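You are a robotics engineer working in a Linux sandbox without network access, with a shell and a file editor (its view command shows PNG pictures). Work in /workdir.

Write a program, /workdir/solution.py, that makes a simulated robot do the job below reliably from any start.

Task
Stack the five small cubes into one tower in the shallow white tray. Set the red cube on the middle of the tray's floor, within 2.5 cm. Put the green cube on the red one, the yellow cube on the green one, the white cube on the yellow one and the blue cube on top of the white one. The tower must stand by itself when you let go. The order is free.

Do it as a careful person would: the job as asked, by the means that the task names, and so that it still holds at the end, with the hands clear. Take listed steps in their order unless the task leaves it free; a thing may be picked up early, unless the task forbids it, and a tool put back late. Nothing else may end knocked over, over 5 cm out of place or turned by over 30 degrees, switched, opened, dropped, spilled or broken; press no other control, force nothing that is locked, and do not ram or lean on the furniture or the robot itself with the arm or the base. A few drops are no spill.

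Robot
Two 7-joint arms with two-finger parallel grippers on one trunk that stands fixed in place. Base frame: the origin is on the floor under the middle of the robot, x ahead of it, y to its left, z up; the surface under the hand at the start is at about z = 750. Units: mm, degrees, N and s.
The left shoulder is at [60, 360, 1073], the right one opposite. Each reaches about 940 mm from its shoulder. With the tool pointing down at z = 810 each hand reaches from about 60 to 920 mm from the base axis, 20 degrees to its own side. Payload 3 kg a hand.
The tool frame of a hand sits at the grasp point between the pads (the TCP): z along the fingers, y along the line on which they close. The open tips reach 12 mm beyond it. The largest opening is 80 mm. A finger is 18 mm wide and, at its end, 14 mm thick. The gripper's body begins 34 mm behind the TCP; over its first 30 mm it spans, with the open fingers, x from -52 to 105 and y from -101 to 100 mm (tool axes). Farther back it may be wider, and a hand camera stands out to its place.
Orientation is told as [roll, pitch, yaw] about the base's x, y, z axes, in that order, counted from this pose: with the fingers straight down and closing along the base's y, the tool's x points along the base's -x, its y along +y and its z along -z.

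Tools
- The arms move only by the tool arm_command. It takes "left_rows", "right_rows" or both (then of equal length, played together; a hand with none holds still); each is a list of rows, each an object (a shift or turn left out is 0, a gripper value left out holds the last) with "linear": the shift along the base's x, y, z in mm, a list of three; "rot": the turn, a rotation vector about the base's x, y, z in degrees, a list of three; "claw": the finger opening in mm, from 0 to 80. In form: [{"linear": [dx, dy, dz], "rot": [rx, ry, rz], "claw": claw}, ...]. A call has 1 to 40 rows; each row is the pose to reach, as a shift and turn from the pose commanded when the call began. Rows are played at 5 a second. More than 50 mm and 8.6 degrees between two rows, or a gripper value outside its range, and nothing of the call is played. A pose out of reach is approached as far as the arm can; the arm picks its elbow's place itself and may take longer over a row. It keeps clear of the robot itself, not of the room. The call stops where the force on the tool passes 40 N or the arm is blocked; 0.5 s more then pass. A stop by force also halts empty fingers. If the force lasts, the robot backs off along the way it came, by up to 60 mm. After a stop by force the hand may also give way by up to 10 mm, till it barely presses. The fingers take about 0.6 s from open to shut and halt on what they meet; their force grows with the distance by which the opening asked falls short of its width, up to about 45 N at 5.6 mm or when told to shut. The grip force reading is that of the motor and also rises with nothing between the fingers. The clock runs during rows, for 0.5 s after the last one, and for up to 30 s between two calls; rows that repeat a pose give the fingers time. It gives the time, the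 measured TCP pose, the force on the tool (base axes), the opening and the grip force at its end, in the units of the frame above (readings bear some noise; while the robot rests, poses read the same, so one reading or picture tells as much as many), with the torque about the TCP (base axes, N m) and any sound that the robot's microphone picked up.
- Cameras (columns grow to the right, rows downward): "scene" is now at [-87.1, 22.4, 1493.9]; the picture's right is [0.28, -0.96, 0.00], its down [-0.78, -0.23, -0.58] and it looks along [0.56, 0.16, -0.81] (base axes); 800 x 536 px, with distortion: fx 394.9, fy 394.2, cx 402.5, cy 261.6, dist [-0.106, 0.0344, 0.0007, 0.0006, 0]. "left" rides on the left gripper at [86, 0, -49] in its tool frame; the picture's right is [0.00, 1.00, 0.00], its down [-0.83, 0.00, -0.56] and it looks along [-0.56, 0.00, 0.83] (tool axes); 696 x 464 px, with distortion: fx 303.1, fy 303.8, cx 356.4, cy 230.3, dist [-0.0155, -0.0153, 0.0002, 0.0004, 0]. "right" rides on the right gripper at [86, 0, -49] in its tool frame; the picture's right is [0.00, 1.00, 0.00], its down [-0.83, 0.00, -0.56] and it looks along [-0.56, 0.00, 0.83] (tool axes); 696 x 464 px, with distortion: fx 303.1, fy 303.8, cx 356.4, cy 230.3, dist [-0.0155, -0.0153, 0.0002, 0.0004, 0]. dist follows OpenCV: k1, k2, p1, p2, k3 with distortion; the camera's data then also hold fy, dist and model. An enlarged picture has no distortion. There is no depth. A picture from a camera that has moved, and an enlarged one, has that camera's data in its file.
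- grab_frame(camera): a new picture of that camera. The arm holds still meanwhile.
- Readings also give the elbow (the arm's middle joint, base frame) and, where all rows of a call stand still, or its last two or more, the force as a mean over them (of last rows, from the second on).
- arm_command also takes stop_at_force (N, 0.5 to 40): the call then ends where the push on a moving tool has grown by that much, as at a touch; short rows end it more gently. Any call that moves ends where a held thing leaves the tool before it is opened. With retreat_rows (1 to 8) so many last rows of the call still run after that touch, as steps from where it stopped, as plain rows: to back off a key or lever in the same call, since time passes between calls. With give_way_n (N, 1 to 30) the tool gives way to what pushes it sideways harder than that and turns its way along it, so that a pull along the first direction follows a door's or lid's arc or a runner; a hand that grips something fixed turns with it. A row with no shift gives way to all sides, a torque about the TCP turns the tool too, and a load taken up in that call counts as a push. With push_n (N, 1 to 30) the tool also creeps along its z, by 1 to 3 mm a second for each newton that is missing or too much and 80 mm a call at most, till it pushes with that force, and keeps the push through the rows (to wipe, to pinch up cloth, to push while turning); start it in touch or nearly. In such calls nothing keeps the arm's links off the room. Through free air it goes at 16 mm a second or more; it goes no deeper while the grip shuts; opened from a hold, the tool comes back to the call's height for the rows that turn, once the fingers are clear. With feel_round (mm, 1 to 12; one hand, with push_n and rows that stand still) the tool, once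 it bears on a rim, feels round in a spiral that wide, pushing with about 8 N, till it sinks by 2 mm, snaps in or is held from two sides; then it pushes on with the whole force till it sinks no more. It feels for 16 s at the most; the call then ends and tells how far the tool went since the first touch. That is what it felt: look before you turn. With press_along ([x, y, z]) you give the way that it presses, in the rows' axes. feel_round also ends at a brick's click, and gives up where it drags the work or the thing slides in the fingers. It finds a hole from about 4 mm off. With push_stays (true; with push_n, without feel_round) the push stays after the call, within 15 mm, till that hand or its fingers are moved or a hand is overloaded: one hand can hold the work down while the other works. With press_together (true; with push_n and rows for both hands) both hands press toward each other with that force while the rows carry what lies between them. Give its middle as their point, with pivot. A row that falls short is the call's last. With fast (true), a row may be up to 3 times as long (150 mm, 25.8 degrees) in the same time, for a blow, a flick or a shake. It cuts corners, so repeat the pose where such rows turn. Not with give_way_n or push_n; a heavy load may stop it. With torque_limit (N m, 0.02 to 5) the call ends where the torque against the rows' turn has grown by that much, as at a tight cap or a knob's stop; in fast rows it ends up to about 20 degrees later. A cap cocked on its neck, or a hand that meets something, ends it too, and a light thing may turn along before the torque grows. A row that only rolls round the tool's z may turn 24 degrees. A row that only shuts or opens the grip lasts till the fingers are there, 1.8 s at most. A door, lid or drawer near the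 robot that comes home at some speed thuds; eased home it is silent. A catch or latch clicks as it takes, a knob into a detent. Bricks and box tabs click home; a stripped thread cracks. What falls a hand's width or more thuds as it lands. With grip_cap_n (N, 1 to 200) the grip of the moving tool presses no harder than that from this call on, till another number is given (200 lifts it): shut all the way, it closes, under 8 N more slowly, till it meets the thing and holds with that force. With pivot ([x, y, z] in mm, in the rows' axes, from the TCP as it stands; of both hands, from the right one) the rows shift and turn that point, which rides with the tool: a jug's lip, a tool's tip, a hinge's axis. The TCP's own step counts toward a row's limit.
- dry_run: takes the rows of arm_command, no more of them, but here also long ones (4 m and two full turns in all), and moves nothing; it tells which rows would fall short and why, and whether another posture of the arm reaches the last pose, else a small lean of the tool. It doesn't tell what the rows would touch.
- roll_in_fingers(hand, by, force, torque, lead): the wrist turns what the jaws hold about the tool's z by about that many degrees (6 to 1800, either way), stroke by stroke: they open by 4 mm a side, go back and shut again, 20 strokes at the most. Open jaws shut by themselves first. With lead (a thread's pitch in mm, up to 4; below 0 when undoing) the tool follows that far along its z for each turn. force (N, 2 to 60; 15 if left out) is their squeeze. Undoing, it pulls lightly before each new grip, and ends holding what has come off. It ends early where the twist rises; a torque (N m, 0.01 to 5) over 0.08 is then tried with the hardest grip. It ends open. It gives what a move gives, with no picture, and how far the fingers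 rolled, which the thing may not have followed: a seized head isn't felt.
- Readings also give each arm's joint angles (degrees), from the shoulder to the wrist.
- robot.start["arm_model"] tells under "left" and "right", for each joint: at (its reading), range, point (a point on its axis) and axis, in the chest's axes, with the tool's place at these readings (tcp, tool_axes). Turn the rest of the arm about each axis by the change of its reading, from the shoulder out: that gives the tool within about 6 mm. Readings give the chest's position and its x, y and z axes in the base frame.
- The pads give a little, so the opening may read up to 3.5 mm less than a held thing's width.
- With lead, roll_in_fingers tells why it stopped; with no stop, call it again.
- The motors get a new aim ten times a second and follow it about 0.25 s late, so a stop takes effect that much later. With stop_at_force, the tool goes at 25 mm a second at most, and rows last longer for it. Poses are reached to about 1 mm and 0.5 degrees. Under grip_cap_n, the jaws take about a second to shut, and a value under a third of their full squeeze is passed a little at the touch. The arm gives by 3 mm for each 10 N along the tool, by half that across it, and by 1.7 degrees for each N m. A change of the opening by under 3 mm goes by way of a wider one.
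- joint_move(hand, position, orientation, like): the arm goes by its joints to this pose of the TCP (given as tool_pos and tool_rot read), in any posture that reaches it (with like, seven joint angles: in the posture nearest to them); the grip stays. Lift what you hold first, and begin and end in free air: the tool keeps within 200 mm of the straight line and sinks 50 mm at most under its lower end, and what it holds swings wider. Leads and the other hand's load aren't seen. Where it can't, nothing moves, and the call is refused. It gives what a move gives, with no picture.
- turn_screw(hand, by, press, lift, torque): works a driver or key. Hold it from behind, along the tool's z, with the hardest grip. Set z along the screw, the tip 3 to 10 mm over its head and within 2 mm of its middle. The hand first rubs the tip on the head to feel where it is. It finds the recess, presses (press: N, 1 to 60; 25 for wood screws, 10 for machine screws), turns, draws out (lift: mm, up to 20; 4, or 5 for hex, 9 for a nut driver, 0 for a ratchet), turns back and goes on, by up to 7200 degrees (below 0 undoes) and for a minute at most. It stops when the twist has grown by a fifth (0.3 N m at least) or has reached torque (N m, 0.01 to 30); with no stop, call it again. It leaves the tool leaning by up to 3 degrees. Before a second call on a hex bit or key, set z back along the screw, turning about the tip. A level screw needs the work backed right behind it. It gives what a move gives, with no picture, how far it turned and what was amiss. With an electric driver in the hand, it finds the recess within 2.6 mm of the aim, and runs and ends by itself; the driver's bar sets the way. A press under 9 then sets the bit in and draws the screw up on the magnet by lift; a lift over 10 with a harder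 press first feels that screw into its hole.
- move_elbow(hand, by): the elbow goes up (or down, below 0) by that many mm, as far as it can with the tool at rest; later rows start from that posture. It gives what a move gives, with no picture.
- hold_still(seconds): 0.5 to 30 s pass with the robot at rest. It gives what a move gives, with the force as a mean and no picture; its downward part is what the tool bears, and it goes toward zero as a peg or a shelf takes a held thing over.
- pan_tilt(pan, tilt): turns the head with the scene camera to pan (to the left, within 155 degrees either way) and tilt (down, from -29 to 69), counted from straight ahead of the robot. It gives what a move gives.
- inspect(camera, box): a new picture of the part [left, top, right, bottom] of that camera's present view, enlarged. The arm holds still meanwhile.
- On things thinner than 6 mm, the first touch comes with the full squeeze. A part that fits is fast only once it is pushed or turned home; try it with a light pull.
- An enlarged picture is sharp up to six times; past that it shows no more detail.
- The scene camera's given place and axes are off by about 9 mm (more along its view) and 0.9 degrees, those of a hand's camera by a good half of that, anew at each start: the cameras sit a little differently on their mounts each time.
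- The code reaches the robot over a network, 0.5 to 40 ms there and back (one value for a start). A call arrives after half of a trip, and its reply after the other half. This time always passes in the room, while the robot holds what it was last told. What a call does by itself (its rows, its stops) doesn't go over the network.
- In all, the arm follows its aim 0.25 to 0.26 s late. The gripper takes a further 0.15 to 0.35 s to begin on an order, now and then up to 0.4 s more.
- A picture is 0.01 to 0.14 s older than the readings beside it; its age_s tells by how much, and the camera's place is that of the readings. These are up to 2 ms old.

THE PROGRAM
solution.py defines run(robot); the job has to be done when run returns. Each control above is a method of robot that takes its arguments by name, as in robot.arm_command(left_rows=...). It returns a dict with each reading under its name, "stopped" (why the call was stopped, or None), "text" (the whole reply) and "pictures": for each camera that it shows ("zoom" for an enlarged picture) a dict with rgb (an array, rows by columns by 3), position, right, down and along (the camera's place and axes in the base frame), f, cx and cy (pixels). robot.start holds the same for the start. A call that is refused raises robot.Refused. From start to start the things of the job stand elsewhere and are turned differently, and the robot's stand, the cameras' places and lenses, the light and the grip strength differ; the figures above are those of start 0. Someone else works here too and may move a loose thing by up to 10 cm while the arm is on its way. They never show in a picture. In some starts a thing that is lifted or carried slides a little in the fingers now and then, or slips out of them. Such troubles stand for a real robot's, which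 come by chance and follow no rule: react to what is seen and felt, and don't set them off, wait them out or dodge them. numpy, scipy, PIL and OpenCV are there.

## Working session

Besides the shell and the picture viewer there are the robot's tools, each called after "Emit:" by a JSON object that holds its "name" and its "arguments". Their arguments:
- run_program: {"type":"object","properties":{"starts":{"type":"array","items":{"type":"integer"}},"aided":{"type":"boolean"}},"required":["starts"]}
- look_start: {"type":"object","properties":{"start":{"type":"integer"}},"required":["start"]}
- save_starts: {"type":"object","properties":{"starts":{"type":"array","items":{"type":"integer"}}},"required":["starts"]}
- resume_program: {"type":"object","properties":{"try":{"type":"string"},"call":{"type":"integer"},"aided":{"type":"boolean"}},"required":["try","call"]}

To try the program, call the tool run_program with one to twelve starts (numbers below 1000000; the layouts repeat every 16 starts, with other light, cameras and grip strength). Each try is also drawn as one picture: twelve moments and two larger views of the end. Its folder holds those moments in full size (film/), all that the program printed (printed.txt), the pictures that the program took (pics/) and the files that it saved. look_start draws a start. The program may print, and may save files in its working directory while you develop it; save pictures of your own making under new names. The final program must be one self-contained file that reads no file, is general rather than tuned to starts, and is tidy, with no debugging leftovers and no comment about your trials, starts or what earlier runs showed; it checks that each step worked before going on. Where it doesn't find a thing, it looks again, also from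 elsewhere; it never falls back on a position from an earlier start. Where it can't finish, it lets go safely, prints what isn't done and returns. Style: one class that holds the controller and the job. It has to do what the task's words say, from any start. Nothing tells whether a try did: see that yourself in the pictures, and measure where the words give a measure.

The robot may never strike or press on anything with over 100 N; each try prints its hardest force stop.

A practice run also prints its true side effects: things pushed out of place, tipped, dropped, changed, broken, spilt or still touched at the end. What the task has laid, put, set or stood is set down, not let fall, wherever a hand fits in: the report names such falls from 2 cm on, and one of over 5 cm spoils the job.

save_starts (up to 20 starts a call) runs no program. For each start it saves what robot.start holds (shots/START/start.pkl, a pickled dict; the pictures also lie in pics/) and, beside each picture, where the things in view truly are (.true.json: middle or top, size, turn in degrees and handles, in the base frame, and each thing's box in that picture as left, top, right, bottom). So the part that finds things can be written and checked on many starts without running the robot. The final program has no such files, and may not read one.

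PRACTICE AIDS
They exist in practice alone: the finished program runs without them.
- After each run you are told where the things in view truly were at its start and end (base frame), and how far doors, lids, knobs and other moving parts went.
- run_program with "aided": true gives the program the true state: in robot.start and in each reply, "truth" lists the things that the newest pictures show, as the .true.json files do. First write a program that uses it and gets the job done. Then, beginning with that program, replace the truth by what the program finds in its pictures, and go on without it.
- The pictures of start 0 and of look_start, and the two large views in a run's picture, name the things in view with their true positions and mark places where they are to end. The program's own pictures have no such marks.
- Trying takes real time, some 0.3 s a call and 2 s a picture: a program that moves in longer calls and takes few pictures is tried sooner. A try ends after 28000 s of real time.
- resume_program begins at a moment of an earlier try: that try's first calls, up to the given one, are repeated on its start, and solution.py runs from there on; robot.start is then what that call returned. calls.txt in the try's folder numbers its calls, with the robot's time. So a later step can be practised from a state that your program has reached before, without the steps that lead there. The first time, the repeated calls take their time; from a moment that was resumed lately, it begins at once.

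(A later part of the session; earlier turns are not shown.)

View /tmp/h0.png

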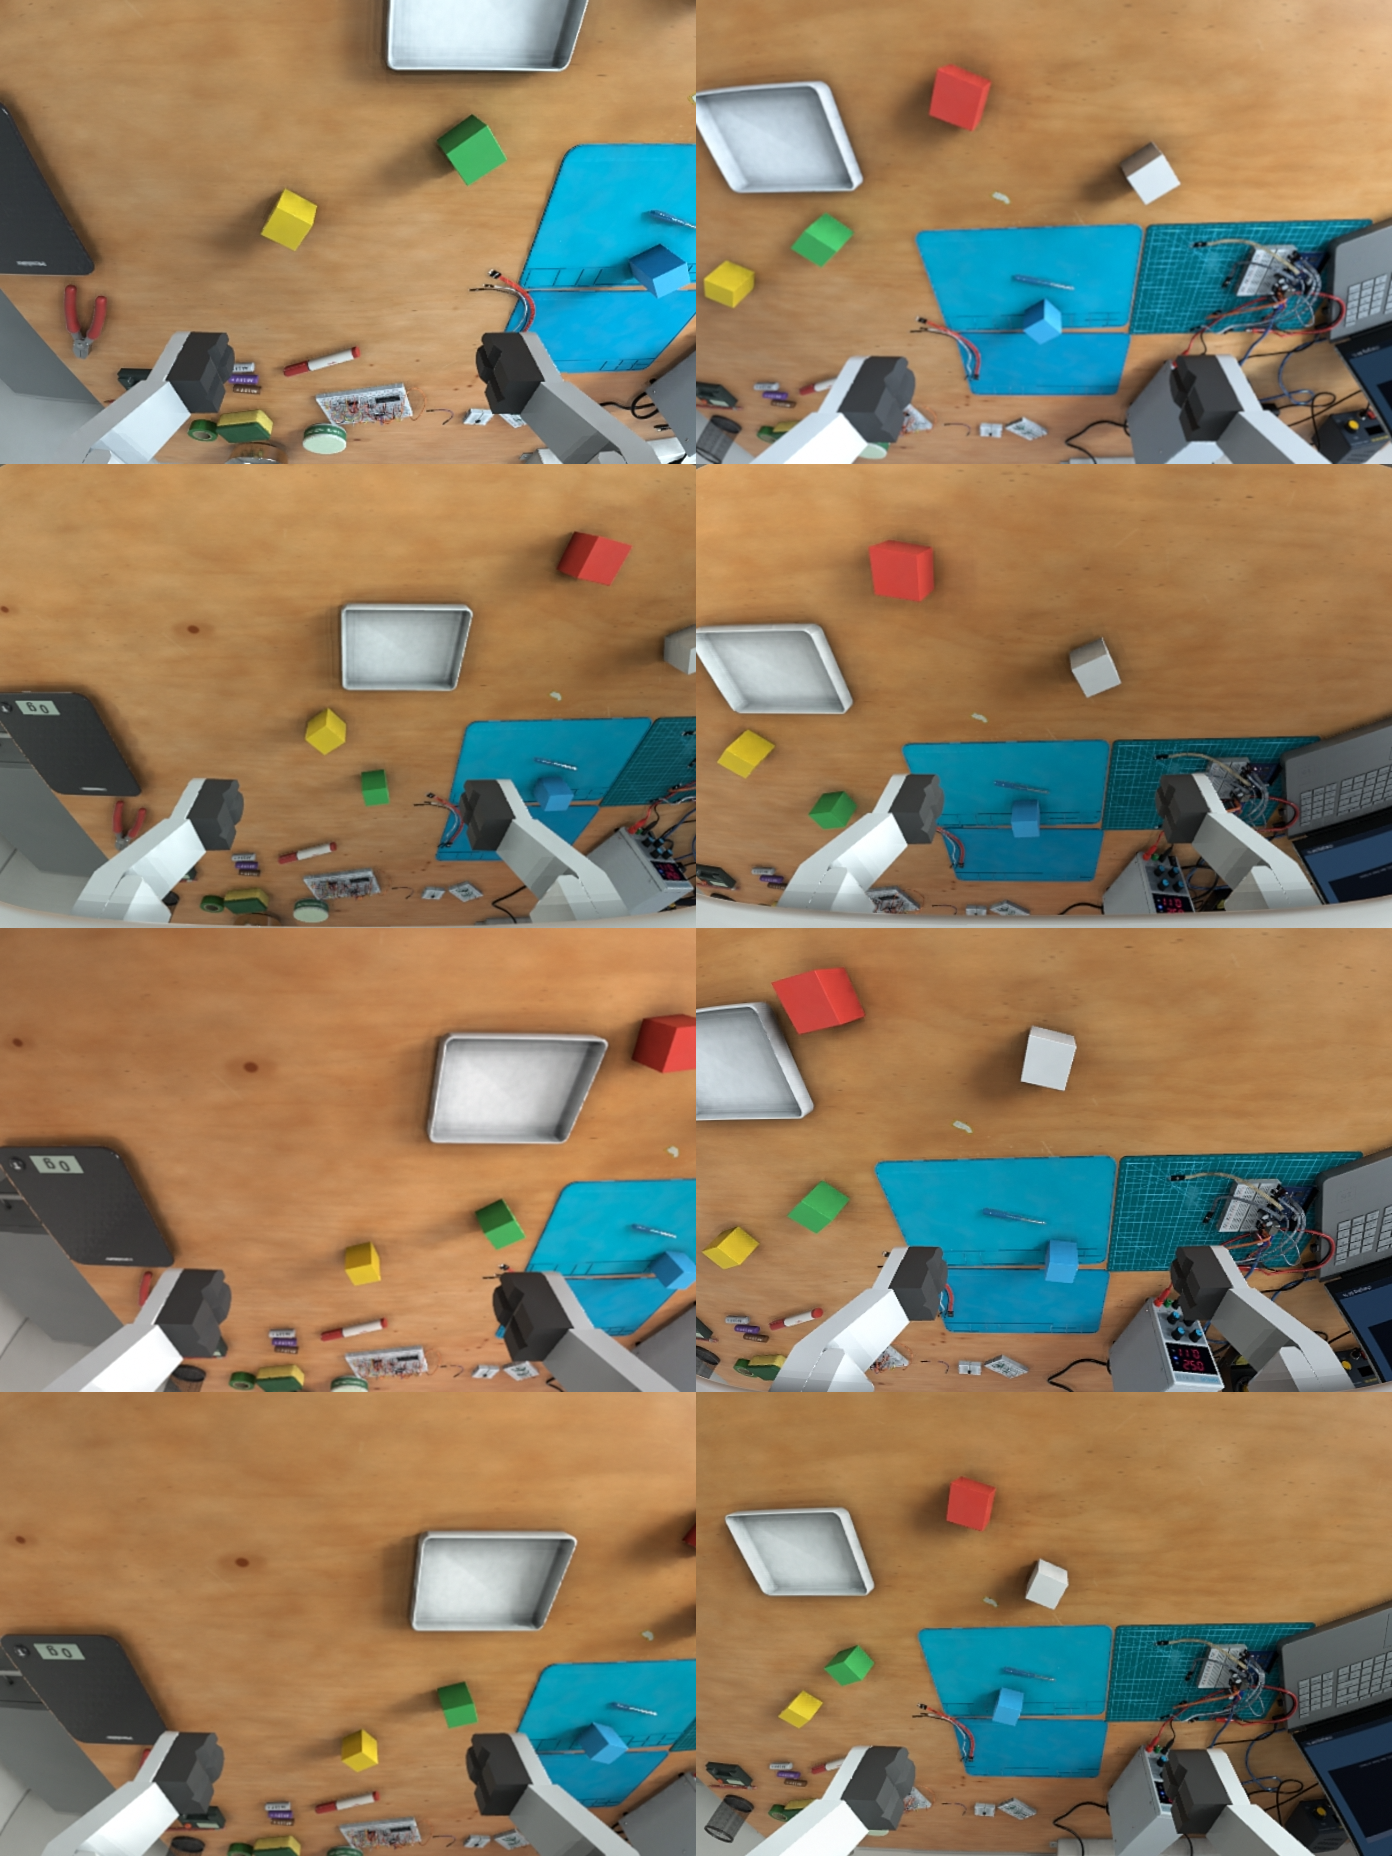

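View /tmp/h2.png

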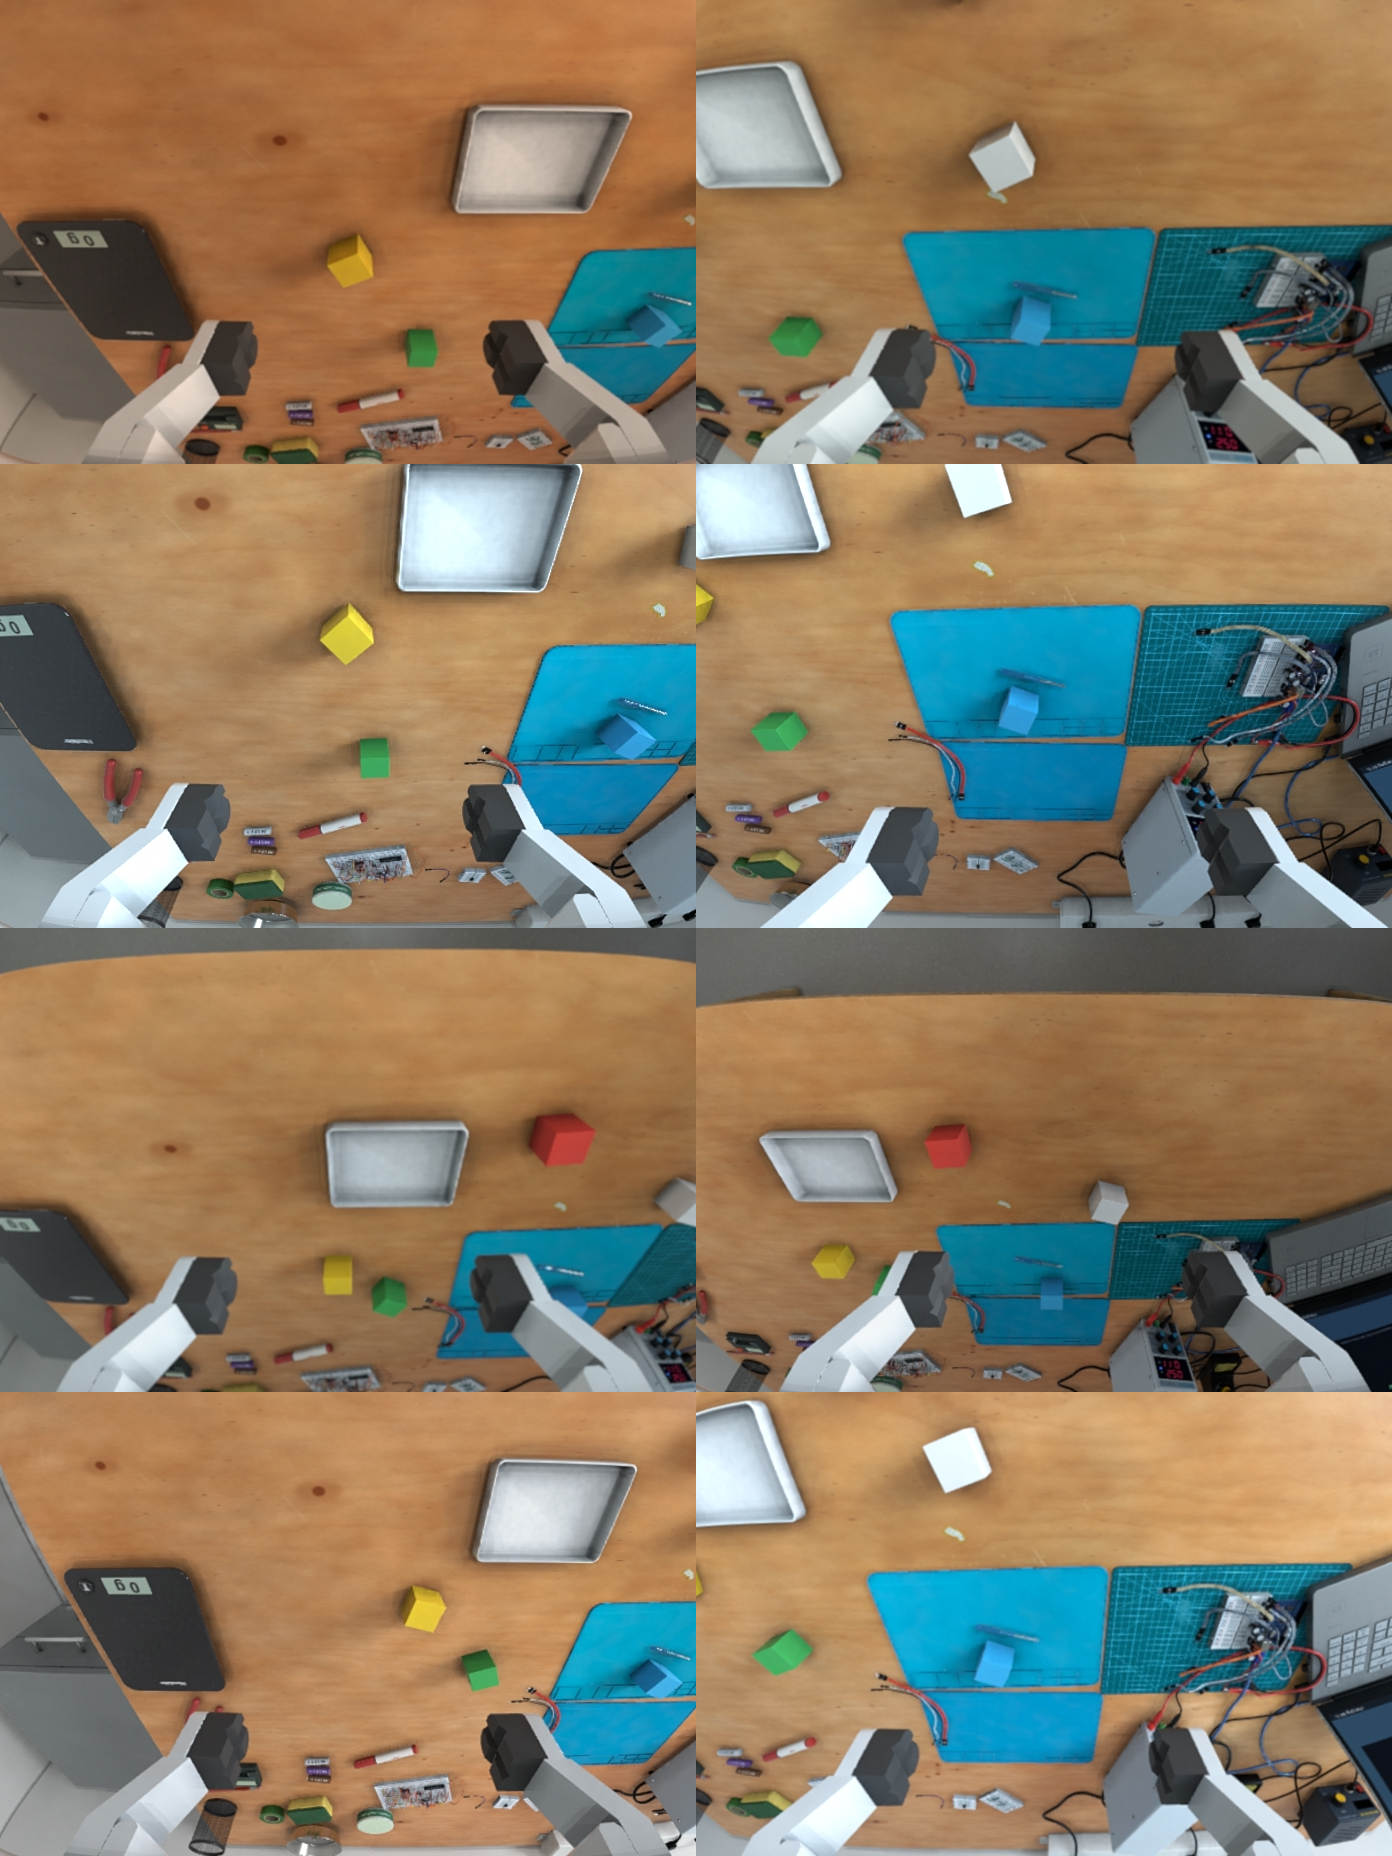

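View /tmp/m2.png

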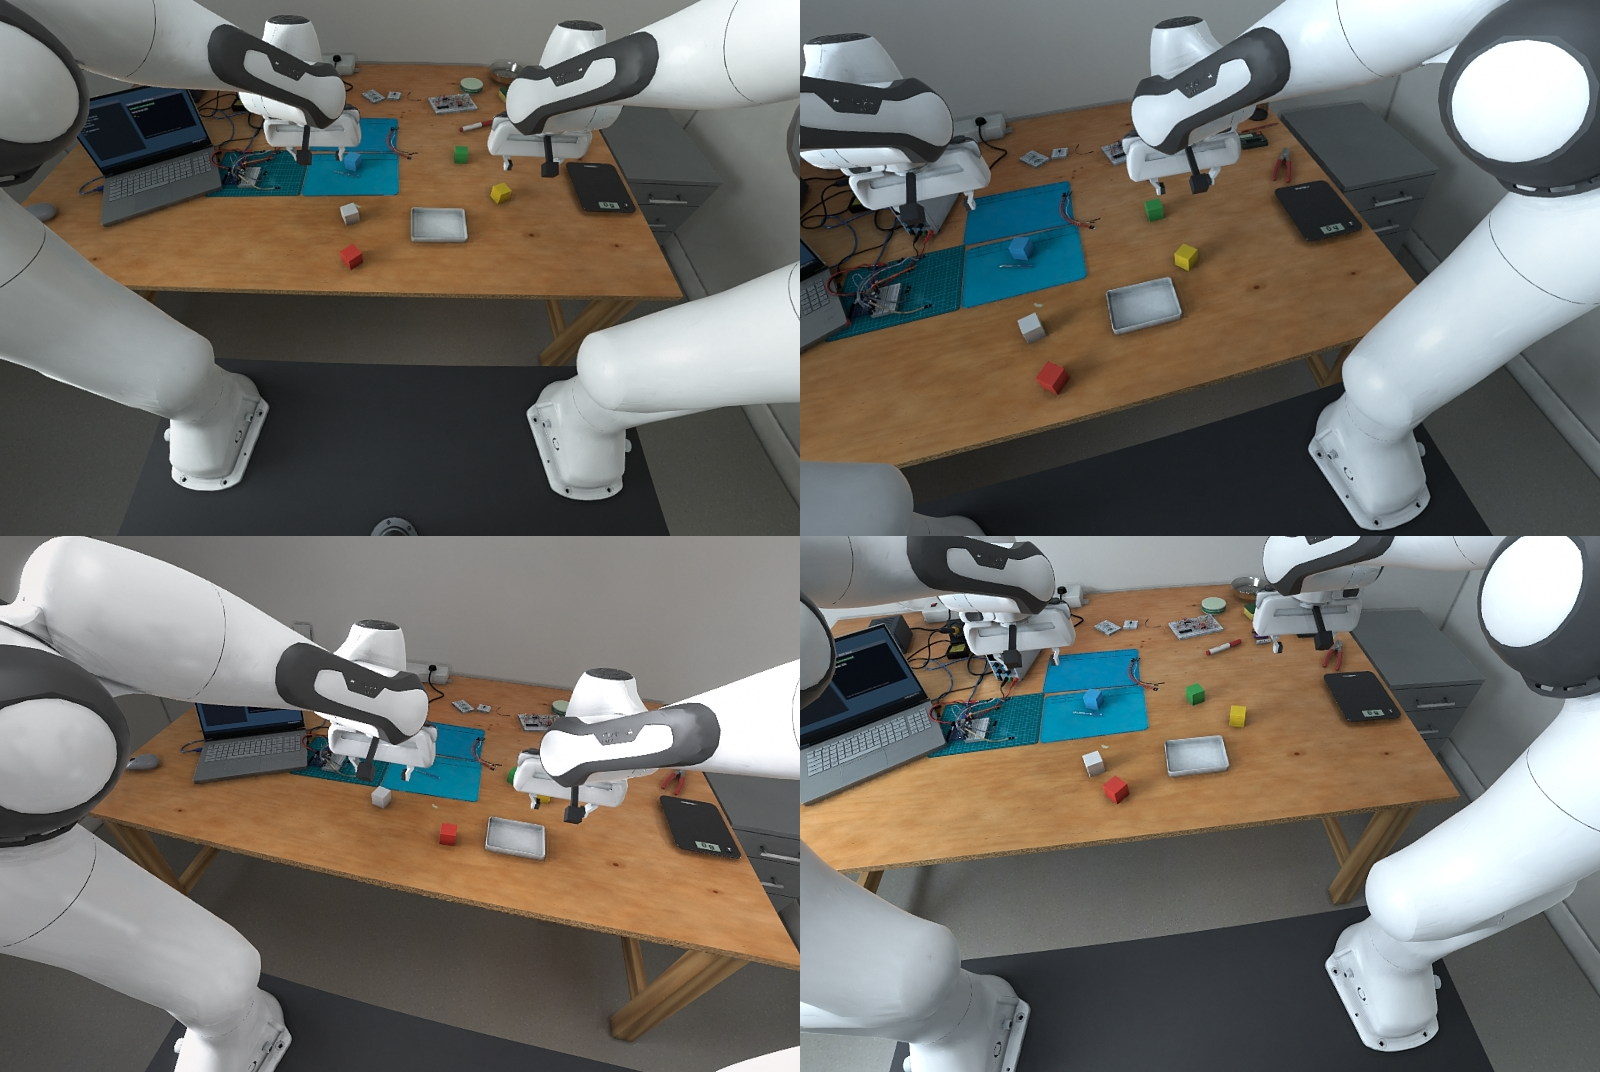

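```bash
cd /workdir; cat > chk.py <<'E'
import pickle, json, numpy as np
for i in range(16):
    s=pickle.load(open(f'shots/{i}/start.pkl','rb'))
    out=[]
    for c in ['left','right']:
        p=s['pictures'][c]
        out.append((np.round(p['position']-np.array(s[c+'_tool_pos']),1).tolist(), np.round(p['along'],3).tolist(), np.round(p['right'],3).tolist()))
    print(i,out)
E
python3 chk.py; cat shots/10/pics/000_left.true.json | head -c 1500
```

```text
0 [([-85.5, 0.3, 49.2], [0.562, -0.0, -0.827], [0.0, 1.0, -0.0]), ([-85.7, -0.3, 48.1], [0.562, -0.0, -0.827], [0.0, 1.0, -0.0])]
1 [([-84.4, 0.7, 48.0], [0.561, -0.0, -0.828], [0.0, 1.0, 0.0]), ([-86.0, -0.4, 48.4], [0.562, -0.0, -0.828], [0.0, 1.0, -0.0])]
2 [([-85.8, 0.3, 49.1], [0.562, -0.0, -0.827], [0.002, 1.0, 0.001]), ([-85.8, 0.0, 48.5], [0.562, -0.0, -0.827], [0.002, 1.0, 0.001])]
3 [([-85.5, 0.4, 49.3], [0.563, -0.0, -0.826], [0.001, 1.0, 0.001]), ([-85.6, -0.1, 48.2], [0.563, 0.0, -0.826], [0.001, 1.0, 0.001])]
4 [([-86.0, -0.4, 49.6], [0.563, -0.001, -0.827], [0.001, 1.0, -0.001]), ([-86.4, -0.3, 48.3], [0.563, -0.001, -0.827], [0.0, 1.0, -0.001])]
5 [([-85.7, 0.3, 49.4], [0.564, -0.001, -0.826], [0.002, 1.0, -0.0]), ([-85.5, -0.3, 48.3], [0.563, -0.001, -0.826], [0.001, 1.0, -0.0])]
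6 [([-86.5, 0.2, 49.3], [0.562, -0.001, -0.827], [-0.0, 1.0, -0.001]), ([-85.9, 0.3, 48.4], [0.562, -0.001, -0.827], [0.0, 1.0, -0.001])]
7 [([-86.3, 0.3, 49.2], [0.562, 0.0, -0.827], [-0.0, 1.0, -0.0]), ([-86.1, 0.3, 48.7], [0.562, 0.0, -0.827], [-0.001, 1.0, -0.0])]
8 [([-86.3, 0.2, 49.6], [0.562, 0.0, -0.827], [0.0, 1.0, 0.0]), ([-86.0, 0.4, 48.4], [0.562, 0.0, -0.827], [0.0, 1.0, 0.0])]
9 [([-86.1, 0.7, 49.6], [0.562, -0.001, -0.828], [0.0, 1.0, -0.002]), ([-85.6, 0.1, 48.6], [0.562, -0.002, -0.827], [0.0, 1.0, -0.002])]
10 [([-85.9, -0.4, 48.9], [0.563, -0.001, -0.826], [0.002, 1.0, -0.0]), ([-86.3, 0.0, 48.5], [0.564, -0.001, -0.826], [0.0, 1.0, -0.001])]
11 [([-85.8, -0.5, 48.9], [0.563, -0.001, -0.827], [0.001, 1.0, -0.0]), ([-86.3, -0.2, 48.6], [0.563, -0.001, -0.827], [0.001, 1.0, -0.0])]
12 [([-85.6, -0.4, 49.4], [0.563, -0.001, -0.827], [0.002, 1.0, 0.0]), ([-86.3, -0.6, 48.1], [0.563, -0.0, -0.826], [0.001, 1.0, 0.0])]
13 [([-86.7, -0.3, 49.6], [0.562, 0.002, -0.827], [-0.003, 1.0, 0.001]), ([-86.0, 0.4, 48.5], [0.562, 0.002, -0.827], [-0.002, 1.0, 0.001])]
14 [([-85.8, 0.7, 49.4], [0.562, -0.0, -0.827], [0.001, 1.0, 0.0]), ([-85.7, 0.6, 48.4], [0.562, -0.0, -0.827], [0.002, 1.0, 0.0])]
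15 [([-86.1, -0.7, 49.4], [0.562, -0.001, -0.827], [0.002, 1.0, 0.0]), ([-86.2, 0.0, 48.4], [0.562, -0.001, -0.827], [0.002, 1.0, 0.0])]
{"time_s": 0.0, "things": [{"name": "small cube", "centre": [609.0, 75.0, 770.0], "size": [40.0, 40.0, 40.0], "yaw": 4.0, "tilt": 0, "foot_top_z": [750.0, 790.0], "box": [229, 196, 276, 241]}, {"name": "cube tray", "top": [650.0, -100.0, 752.0], "size": [132.0, 92.0], "yaw": -94.0}, {"name": "small cube", "centre": [902.0, -93.0, 770.0], "size": [40.0, 40.0, 40.0], "yaw": -29.0, "tilt": 0, "foot_top_z": [750.0, 790.0], "box": [175, 337, 197, 368]}, {"name": "small cube", "centre": [842.0, -172.0, 770.0], "size": [40.0, 40.0, 40.0], "yaw": 0.0, "tilt": 0, "foot_top_z": [750.0, 790.0], "box": [115, 317, 160, 351]}, {"name": "small cube", "centre": [705.0, 285.0, 770.0], "size": [40.0, 40.0, 40.0], "yaw": 163.0, "tilt": 0, "foot_top_z": [750.0, 790.0], "box": [392, 252, 433, 297]}, {"name": "small blue cube", "centre": [927.0, 204.0, 773.0], "size": [40.0, 40.0, 40.0], "yaw": -1.0, "tilt": 3, "foot_top_z": [752.0, 794.0], "box": [345, 349, 367, 381]}, {"name": "cube tray", "centre": [650.0, -100.0, 760.0], "size": [150.0, 110.0, 20.0], "yaw": -90.0, "tilt": 0, "foot_top_z": [750.0, 770.0], "box": [64, 203, 201, 274]}]}
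```

Emit:
{"name": "save_starts", "arguments": {"starts": [16,17,18,19,20,21,22,23,24,25,26,27,28,29,30,31]}}

```text
shots/16: start.pkl, pics/000_scene.true.json, pics/000_right.true.json, pics/000_left.true.json
shots/17: start.pkl, pics/000_scene.true.json, pics/000_right.true.json, pics/000_left.true.json
shots/18: start.pkl, pics/000_scene.true.json, pics/000_right.true.json, pics/000_left.true.json
shots/19: start.pkl, pics/000_scene.true.json, pics/000_right.true.json, pics/000_left.true.json
shots/20: start.pkl, pics/000_scene.true.json, pics/000_right.true.json, pics/000_left.true.json
shots/21: start.pkl, pics/000_scene.true.json, pics/000_right.true.json, pics/000_left.true.json
shots/22: start.pkl, pics/000_scene.true.json, pics/000_right.true.json, pics/000_left.true.json
shots/23: start.pkl, pics/000_scene.true.json, pics/000_right.true.json, pics/000_left.true.json
shots/24: start.pkl, pics/000_scene.true.json, pics/000_right.true.json, pics/000_left.true.json
shots/25: start.pkl, pics/000_scene.true.json, pics/000_right.true.json, pics/000_left.true.json
shots/26: start.pkl, pics/000_scene.true.json, pics/000_right.true.json, pics/000_left.true.json
shots/27: start.pkl, pics/000_scene.true.json, pics/000_right.true.json, pics/000_left.true.json
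shots/28: start.pkl, pics/000_scene.true.json, pics/000_right.true.json, pics/000_left.true.json
shots/29: start.pkl, pics/000_scene.true.json, pics/000_right.true.json, pics/000_left.true.json
shots/30: start.pkl, pics/000_scene.true.json, pics/000_right.true.json, pics/000_left.true.json
shots/31: start.pkl, pics/000_scene.true.json, pics/000_right.true.json, pics/000_left.true.json
```

```bash
cd /workdir; mkdir -p dev; cat > dev/common.py <<'E'
import pickle, json, numpy as np, cv2
def load(i):
    s=pickle.load(open(f'/workdir/shots/{i}/start.pkl','rb'))
    tr=json.load(open(f'/workdir/shots/{i}/pics/000_scene.true.json'))['things']
    cubes=[t for t in tr if t['name'] in('small cube','small blue cube')]
    tray=[t for t in tr if t['name']=='cube tray' and 'centre' in t][0]
    return s,dict(zip(['red','green','yellow','white','blue'],cubes)),tray
def project(p,P):
    P=np.atleast_2d(P)-p['position']
    x=P@p['right'];y=P@p['down'];z=P@p['along']
    x=x/z;y=y/z
    k1,k2,p1,p2,k3=p.get('dist',np.zeros(5))
    r2=x*x+y*y; k=1+k1*r2+k2*r2**2+k3*r2**3
    xd=x*k+2*p1*x*y+p2*(r2+2*x*x); yd=y*k+p1*(r2+2*y*y)+2*p2*x*y
    return np.c_[p['f']*xd+p['cx'],p.get('fy',p['f'])*yd+p['cy']]
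def boxpts(t):
    a=np.radians(t['yaw']);R=np.array([[np.cos(a),-np.sin(a),0],[np.sin(a),np.cos(a),0],[0,0,1]])
    c=np.array([[x,y,z] for z in(-1,1) for x,y in((-1,-1),(1,-1),(1,1),(-1,1))])*np.array(t['size'])/2
    return c@R.T+t['centre']
E_=[(0,1),(1,2),(2,3),(3,0),(4,5),(5,6),(6,7),(7,4),(0,4),(1,5),(2,6),(3,7)]
def draw(im,p,t,col=(255,0,255),s=1):
    q=project(p,boxpts(t))
    if np.abs(q).max()>5000: return
    for a,b in E_: cv2.line(im,tuple(((q[a]+.5)*s*16-8).astype(int)),tuple(((q[b]+.5)*s*16-8).astype(int)),col,1,cv2.LINE_AA,4)
E
cat > dev/ov.py <<'E'
from common import *
rows=[]
for i in (0,1,10):
    s,cubes,tray=load(i)
    r=[]
    for c in ['right','left']:
        p=s['pictures'][c]; im=p['rgb'][:,:,::-1].copy()
        for t in list(cubes.values())+[tray]: draw(im,p,t)
        r.append(im)
    rows.append(np.hstack(r))
cv2.imwrite('/tmp/o.png',np.vstack(rows))
E
cd dev; python3 ov.py
```

```text
(no output)
```

View /tmp/o.png

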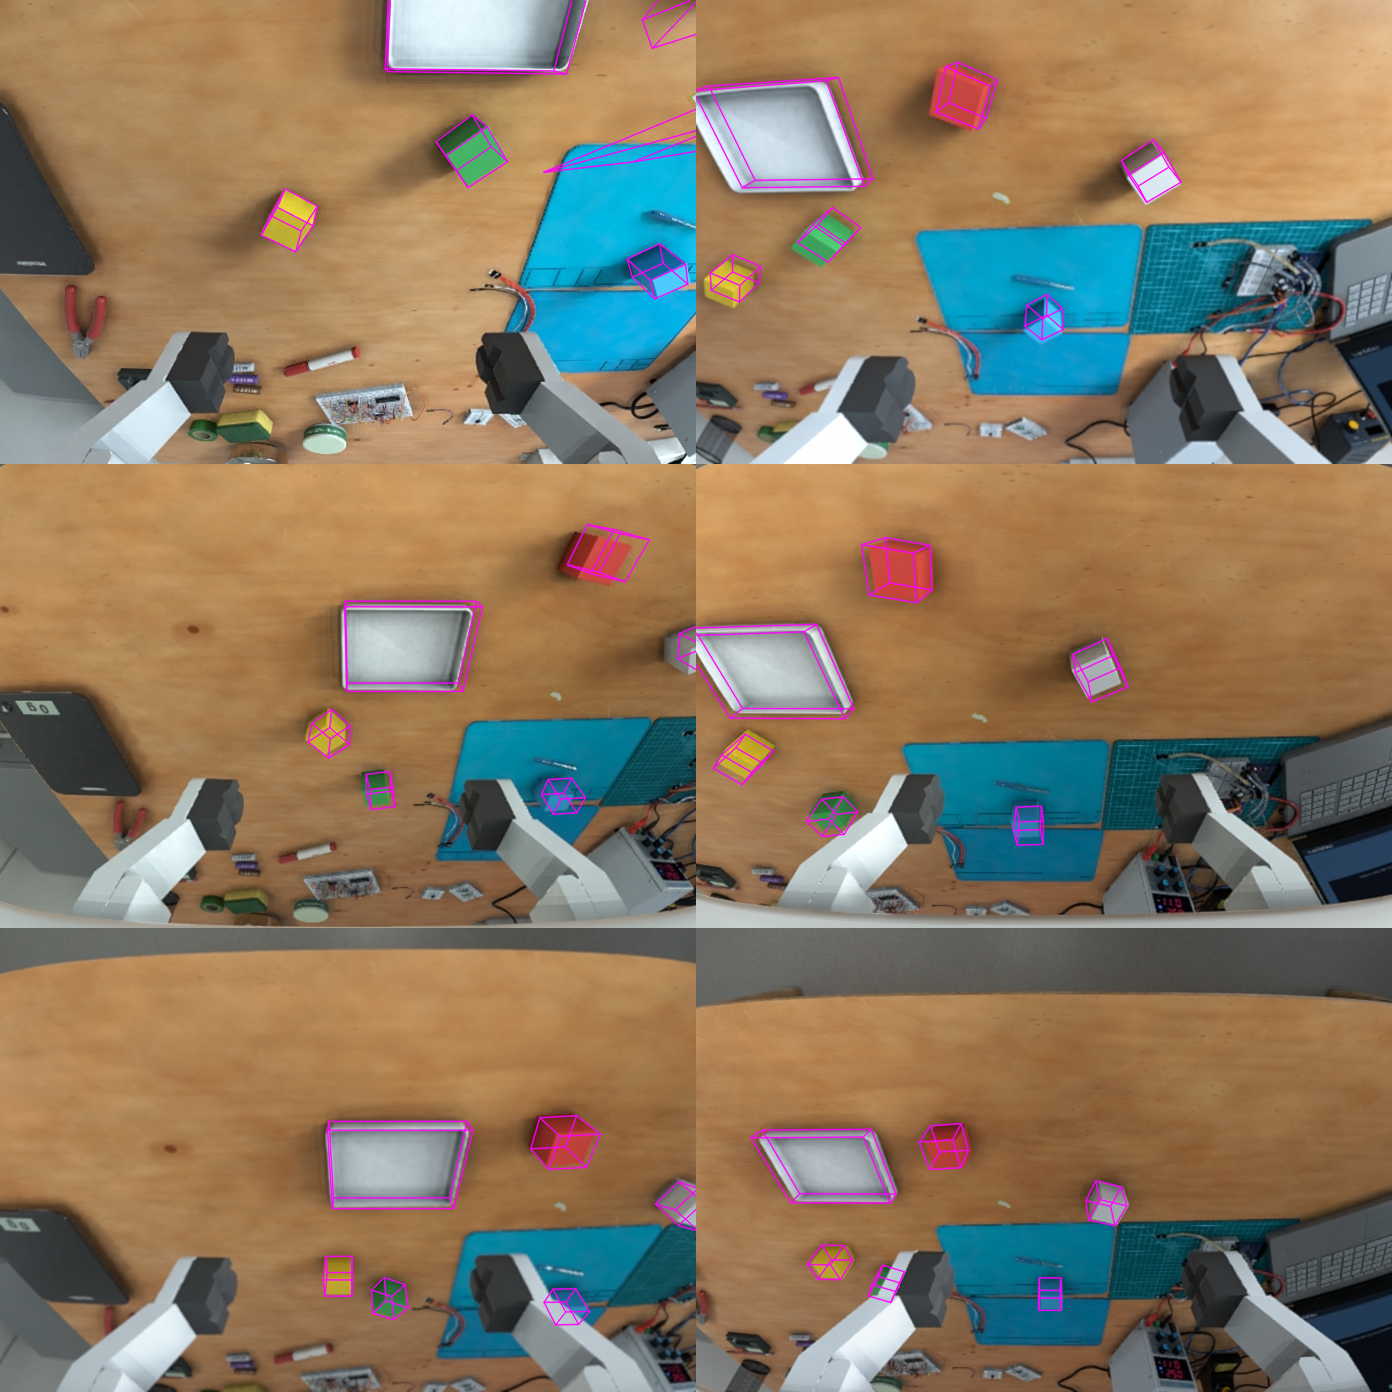

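```bash
cd /workdir; cat > solution.py <<'E'
import numpy as np, time, pickle
from scipy.spatial.transform import Rotation as Rot
def show(tag,r):
    print('==',tag,{k:(v if k not in('pictures','text','truth','arm_model') else (list(v) if k=='pictures' else '...')) for k,v in r.items()})
    print(r['text'])
def run(robot):
    s=robot.start
    print([a for a in dir(robot) if not a.startswith('_')])
    print(s['truth'] if 'truth' in s else None)
    t=time.time()
    r=robot.arm_command(left_rows=[{'linear':[20,0,0],'rot':[0,0,8]},{'linear':[40,0,0],'rot':[0,0,16]}]); show('move',r); print(time.time()-t); t=time.time()
    r=robot.arm_command(left_rows=[{'linear':[0,0,0],'rot':[0,-8,0]},{'linear':[0,0,0],'rot':[0,-16,0]}]); show('move',r); print(time.time()-t); t=time.time()
    r=robot.grab_frame(camera='left'); show('grab',r); print(time.time()-t); t=time.time()
    r=robot.inspect(camera='left',box=[200,150,500,350]); show('insp',r); print({k:(v.shape if k=='rgb' else v) for k,v in r['pictures']['zoom'].items()}); print(time.time()-t); t=time.time()
    p=np.array(s['right_tool_pos'])
    for tgt,rv in [((902,-93,778),(0,0,0)),((860,-360,778),(0,0,0)),((840,-360,778),(0,0,0)),((940,-360,778),(0,-45,0)),((930,-360,778),(0,-28,0)),((600,-100,778),(0,0,170)),((600,-100,778),(0,0,-170))]:
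        r=robot.dry_run(right_rows=[{'linear':(np.array(tgt)-p).tolist(),'rot':list(rv)}]); show(str((tgt,rv)),r); print(time.time()-t); t=time.time()
    r=robot.hold_still(seconds=0.5); show('hold',r)
    r=robot.pan_tilt(pan=0,tilt=48); show('pan',r)
E
```

```text
(no output)
```

Emit:
{"name": "run_program", "arguments": {"starts": [10], "aided": true}}

```text
start 10: the program ran to its end; ended at 4 s after 13 calls; force stops 0; side effects: none; picture: runs/003_start10/film.png
truly, at the start (base frame, mm): small cube middle [609.0, 75.0, 770.0], turned 4.0 degrees; cube tray top [650.0, -100.0, 752.0], turned -94.0 degrees; small cube middle [902.0, -93.0, 770.0], turned -29.0 degrees; small cube middle [842.0, -172.0, 770.0], turned 0.0 degrees; small cube middle [705.0, 285.0, 770.0], turned 163.0 degrees; small blue cube middle [927.0, 204.0, 773.0], turned -1.0 degrees; cube tray middle [650.0, -100.0, 760.0], turned -90.0 degrees
truly, at the end (base frame, mm): small cube middle [609.0, 75.0, 770.0], turned 4.0 degrees; cube tray top [650.0, -100.0, 752.0], turned -94.0 degrees; small cube middle [902.0, -93.0, 770.0], turned -29.0 degrees; small cube middle [842.0, -172.0, 770.0], turned 0.0 degrees; small cube middle [705.0, 285.0, 770.0], turned 163.0 degrees; small blue cube middle [927.0, 204.0, 773.0], turned -1.0 degrees; cube tray middle [650.0, -100.0, 760.0], turned -90.0 degrees; white ribbon connector middle [796.0, 383.0, 753.0], turned -85.0 degrees; mini screwdriver middle [861.0, 181.0, 756.0], turned -106.0 degrees; near silicone mat middle [868.0, 163.0, 752.0], turned -88.0 degrees
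st position': [0.3, -0.1, 1073.1], 'chest axes': [[1.0, 0.0, 0.0], [0.0, 1.0, 0.0], [0.0, 0.0, 1.0]], 'head pan, tilt': [13.9, 42.5], 'truth': '...', 'pictures': []}
t: 2.9
left_tool_pos: [534.7, 211.7, 1043.8]
left_tool_rot: [-4.4, -15.1, 16.5]
left_contact_force: [0.1, 0.2, 0.2]
left_mean force: [-0.17, 0.08, 0.02]
left_wrist_torque: [0.02, 0.03, -0.01]
left_opening: 80.0
left_grasp_force: 0.1
left_joint angles: [9.5, -13.2, 8.7, 142.2, -4.9, 36.0, 37.7]
left_elbow: [65.3, 347.4, 1399.5]
right_tool_pos: [529.4, -144.4, 996.0]
right_tool_rot: [0.0, 0.0, 0.0]
right_contact_force: [-0.2, -0.6, -0.2]
right_mean force: [0.11, -0.15, 0.02]
right_wrist_torque: [-0.01, -0.01, -0.02]
right_opening: 80.0
right_grasp_force: 0.0
right_joint angles: [19.7, 0.0, 5.0, 130.3, 0.0, 49.6, 24.7]
right_elbow: [138.2, -326.5, 1389.0]
chest position: [0.3, -0.1, 1073.1]
chest axes: [[1.0, 0.0, 0.0], [0.0, 1.0, 0.0], [0.0, 0.0, 1.0]]
head pan, tilt: [13.9, 42.5]
== pan {'stopped': None, 'text': '...', 't': 4.1, 'left_tool_pos': [534.7, 211.7, 1043.8], 'left_tool_rot': [-4.4, -15.1, 16.5], 'left_contact_force': [-0.2, 0.7, 0.1], 'left_wrist_torque': [0.01, 0.0, 0.0], 'left_opening': 80.0, 'left_grasp_force': 0.1, 'left_joint angles': [9.5, -13.2, 8.7, 142.2, -4.9, 36.0, 37.7], 'left_elbow': [65.3, 347.4, 1399.5], 'right_tool_pos': [529.4, -144.4, 996.0], 'right_tool_rot': [0.0, 0.0, 0.0], 'right_contact_force': [-0.3, 0.3, 0.7], 'right_wrist_torque': [0.01, 0.01, 0.0], 'right_opening': 80.0, 'right_grasp_force': 0.1, 'right_joint angles': [19.7, 0.0, 5.0, 130.3, 0.0, 49.6, 24.7], 'right_elbow': [138.2, -326.5, 1389.0], 'chest position': [0.3, -0.1, 1073.1], 'chest axes': [[1.0, 0.0, 0.0], [0.0, 1.0, 0.0], [0.0, 0.0, 1.0]], 'head pan, tilt': [0.1, 48.0], 'truth': '...', 'pictures': []}
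t: 4.1
left_tool_pos: [534.7, 211.7, 1043.8]
left_tool_rot: [-4.4, -15.1, 16.5]
left_contact_force: [-0.2, 0.7, 0.1]
left_wrist_torque: [0.01, 0.0, 0.0]
left_opening: 80.0
left_grasp_force: 0.1
left_joint angles: [9.5, -13.2, 8.7, 142.2, -4.9, 36.0, 37.7]
left_elbow: [65.3, 347.4, 1399.5]
right_tool_pos: [529.4, -144.4, 996.0]
right_tool_rot: [0.0, 0.0, 0.0]
right_contact_force: [-0.3, 0.3, 0.7]
right_wrist_torque: [0.01, 0.01, 0.0]
right_opening: 80.0
right_grasp_force: 0.1
right_joint angles: [19.7, 0.0, 5.0, 130.3, 0.0, 49.6, 24.7]
right_elbow: [138.2, -326.5, 1389.0]
chest position: [0.3, -0.1, 1073.1]
chest axes: [[1.0, 0.0, 0.0], [0.0, 1.0, 0.0], [0.0, 0.0, 1.0]]
head pan, tilt: [0.1, 48.0]
```

```bash
cd /workdir/runs/003_start10; ls -R . | head -40; cat calls.txt; grep -v '^left_\|^right_\|^chest\|^head' printed.txt | cut -c1-420 | sed -e "s/'left_tool_pos.*//" 
```

```text
.:
calls.txt
film
film.png
pics
printed.txt
solution.py

./film:
00_0s.png
01_0s.png
02_0s.png
03_0s.png
04_0s.png
05_0s.png
06_4s.png
07_4s.png
08_4s.png
09_4s.png
10_4s.png
11_4s.png

./pics:
000_left.json
000_left.png
000_right.json
000_right.png
000_scene.json
000_scene.png
003_left.json
003_left.png
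004_zoom.json
004_zoom.png
1 0.9 s arm_command
2 1.9 s arm_command
3 1.9 s grab_frame
4 1.9 s inspect
5 1.9 s dry_run
6 1.9 s dry_run
7 1.9 s dry_run
8 1.9 s dry_run
9 1.9 s dry_run
10 1.9 s dry_run
11 1.9 s dry_run
12 2.9 s hold_still
13 4.1 s pan_tilt
['Refused', 'start']
[{'name': 'small cube', 'centre': [609.0, 75.0, 770.0], 'size': [40.0, 40.0, 40.0], 'yaw': 4.0, 'tilt': 0, 'foot_top_z': [750.0, 790.0]}, {'name': 'cube tray', 'top': [650.0, -100.0, 752.0], 'size': [132.0, 92.0], 'yaw': -94.0}, {'name': 'small cube', 'centre': [902.0, -93.0, 770.0], 'size': [40.0, 40.0, 40.0], 'yaw': -29.0, 'tilt': 0, 'foot_top_z': [750.0, 790.0]}, {'name': 'small cube', 'centre': [842.0, -172.0, 77
== move {'stopped': None, 'text': '...', 't': 0.9, 
t: 0.9
left joints allow a turn about the tool's z of: [240.0, -80.0]
1.1705217361450195
== move {'stopped': None, 'text': '...', 't': 1.9, 
t: 1.9
left joints allow a turn about the tool's z of: [260.0, -120.0]
1.029203176498413
== grab {'stopped': None, 'text': '...', 'taken': '', 'truth': '...', 'pictures': ['left']}
taken
1.4088244438171387
== insp {'stopped': None, 'text': '...', '2.28 times; it has an f, cx and cy of its own': '', 'truth': '...', 'pictures': ['zoom']}
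2.28 times; it has an f, cx and cy of its own
{'position': array([ 441.8,  187.8, 1069.6]), 'right': array([-0.2626,  0.962 , -0.0759]), 'down': array([0.6112, 0.2267, 0.7584]), 'along': array([ 0.7466,  0.1527, -0.6474]), 'f': 692.1, 'cx': 363.2, 'cy': 184.3, 'age_s': 0.027, 'rgb': (460, 696, 3)}
1.6248047351837158
== ((902, -93, 778), (0, 0, 0)) {'stopped': None, 'text': '...', 'right hand would fall short': 'row 1 (row 1: the arm is stretched; short by 90.0 mm and 0.0 degrees; no clear posture reaches the last pose from here)', 'truth': '...', 'pictures': []}
right hand would fall short: row 1 (row 1: the arm is stretched; short by 90.0 mm and 0.0 degrees; no clear posture reaches the last pose from here)
0.5530519485473633
== ((860, -360, 778), (0, 0, 0)) {'stopped': None, 'text': '...', 'every row is in reach': '', 'truth': '...', 'pictures': []}
every row is in reach
0.17163348197937012
== ((840, -360, 778), (0, 0, 0)) {'stopped': None, 'text': '...', 'every row is in reach': '', 'truth': '...', 'pictures': []}
every row is in reach
0.17933177947998047
== ((940, -360, 778), (0, -45, 0)) {'stopped': None, 'text': '...', 'every row is in reach': '', 'truth': '...', 'pictures': []}
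every row is in reach
0.18406105041503906
== ((930, -360, 778), (0, -28, 0)) {'stopped': None, 'text': '...', 'every row is in reach': '', 'truth': '...', 'pictures': []}
every row is in reach
0.17807722091674805
== ((600, -100, 778), (0, 0, 170)) {'stopped': None, 'text': '...', 'every row is in reach': '', 'truth': '...', 'pictures': []}
every row is in reach
0.19461965560913086
== ((600, -100, 778), (0, 0, -170)) {'stopped': None, 'text': '...', 'right hand would fall short': 'row 1 (row 1: joint 7 at its end (1 is at the shoulder); short by 45.0 mm and 33.0 degrees; another posture of the arm reaches the last pose)', 'truth': '...', 'pictures': []}
right hand would fall short: row 1 (row 1: joint 7 at its end (1 is at the shoulder); short by 45.0 mm and 33.0 degrees; another posture of the arm reaches the last pose)
0.6827476024627686
== hold {'stopped': None, 'text': '...', 't': 2.9, 
t: 2.9
== pan {'stopped': None, 'text': '...', 't': 4.1, 
t: 4.1
```

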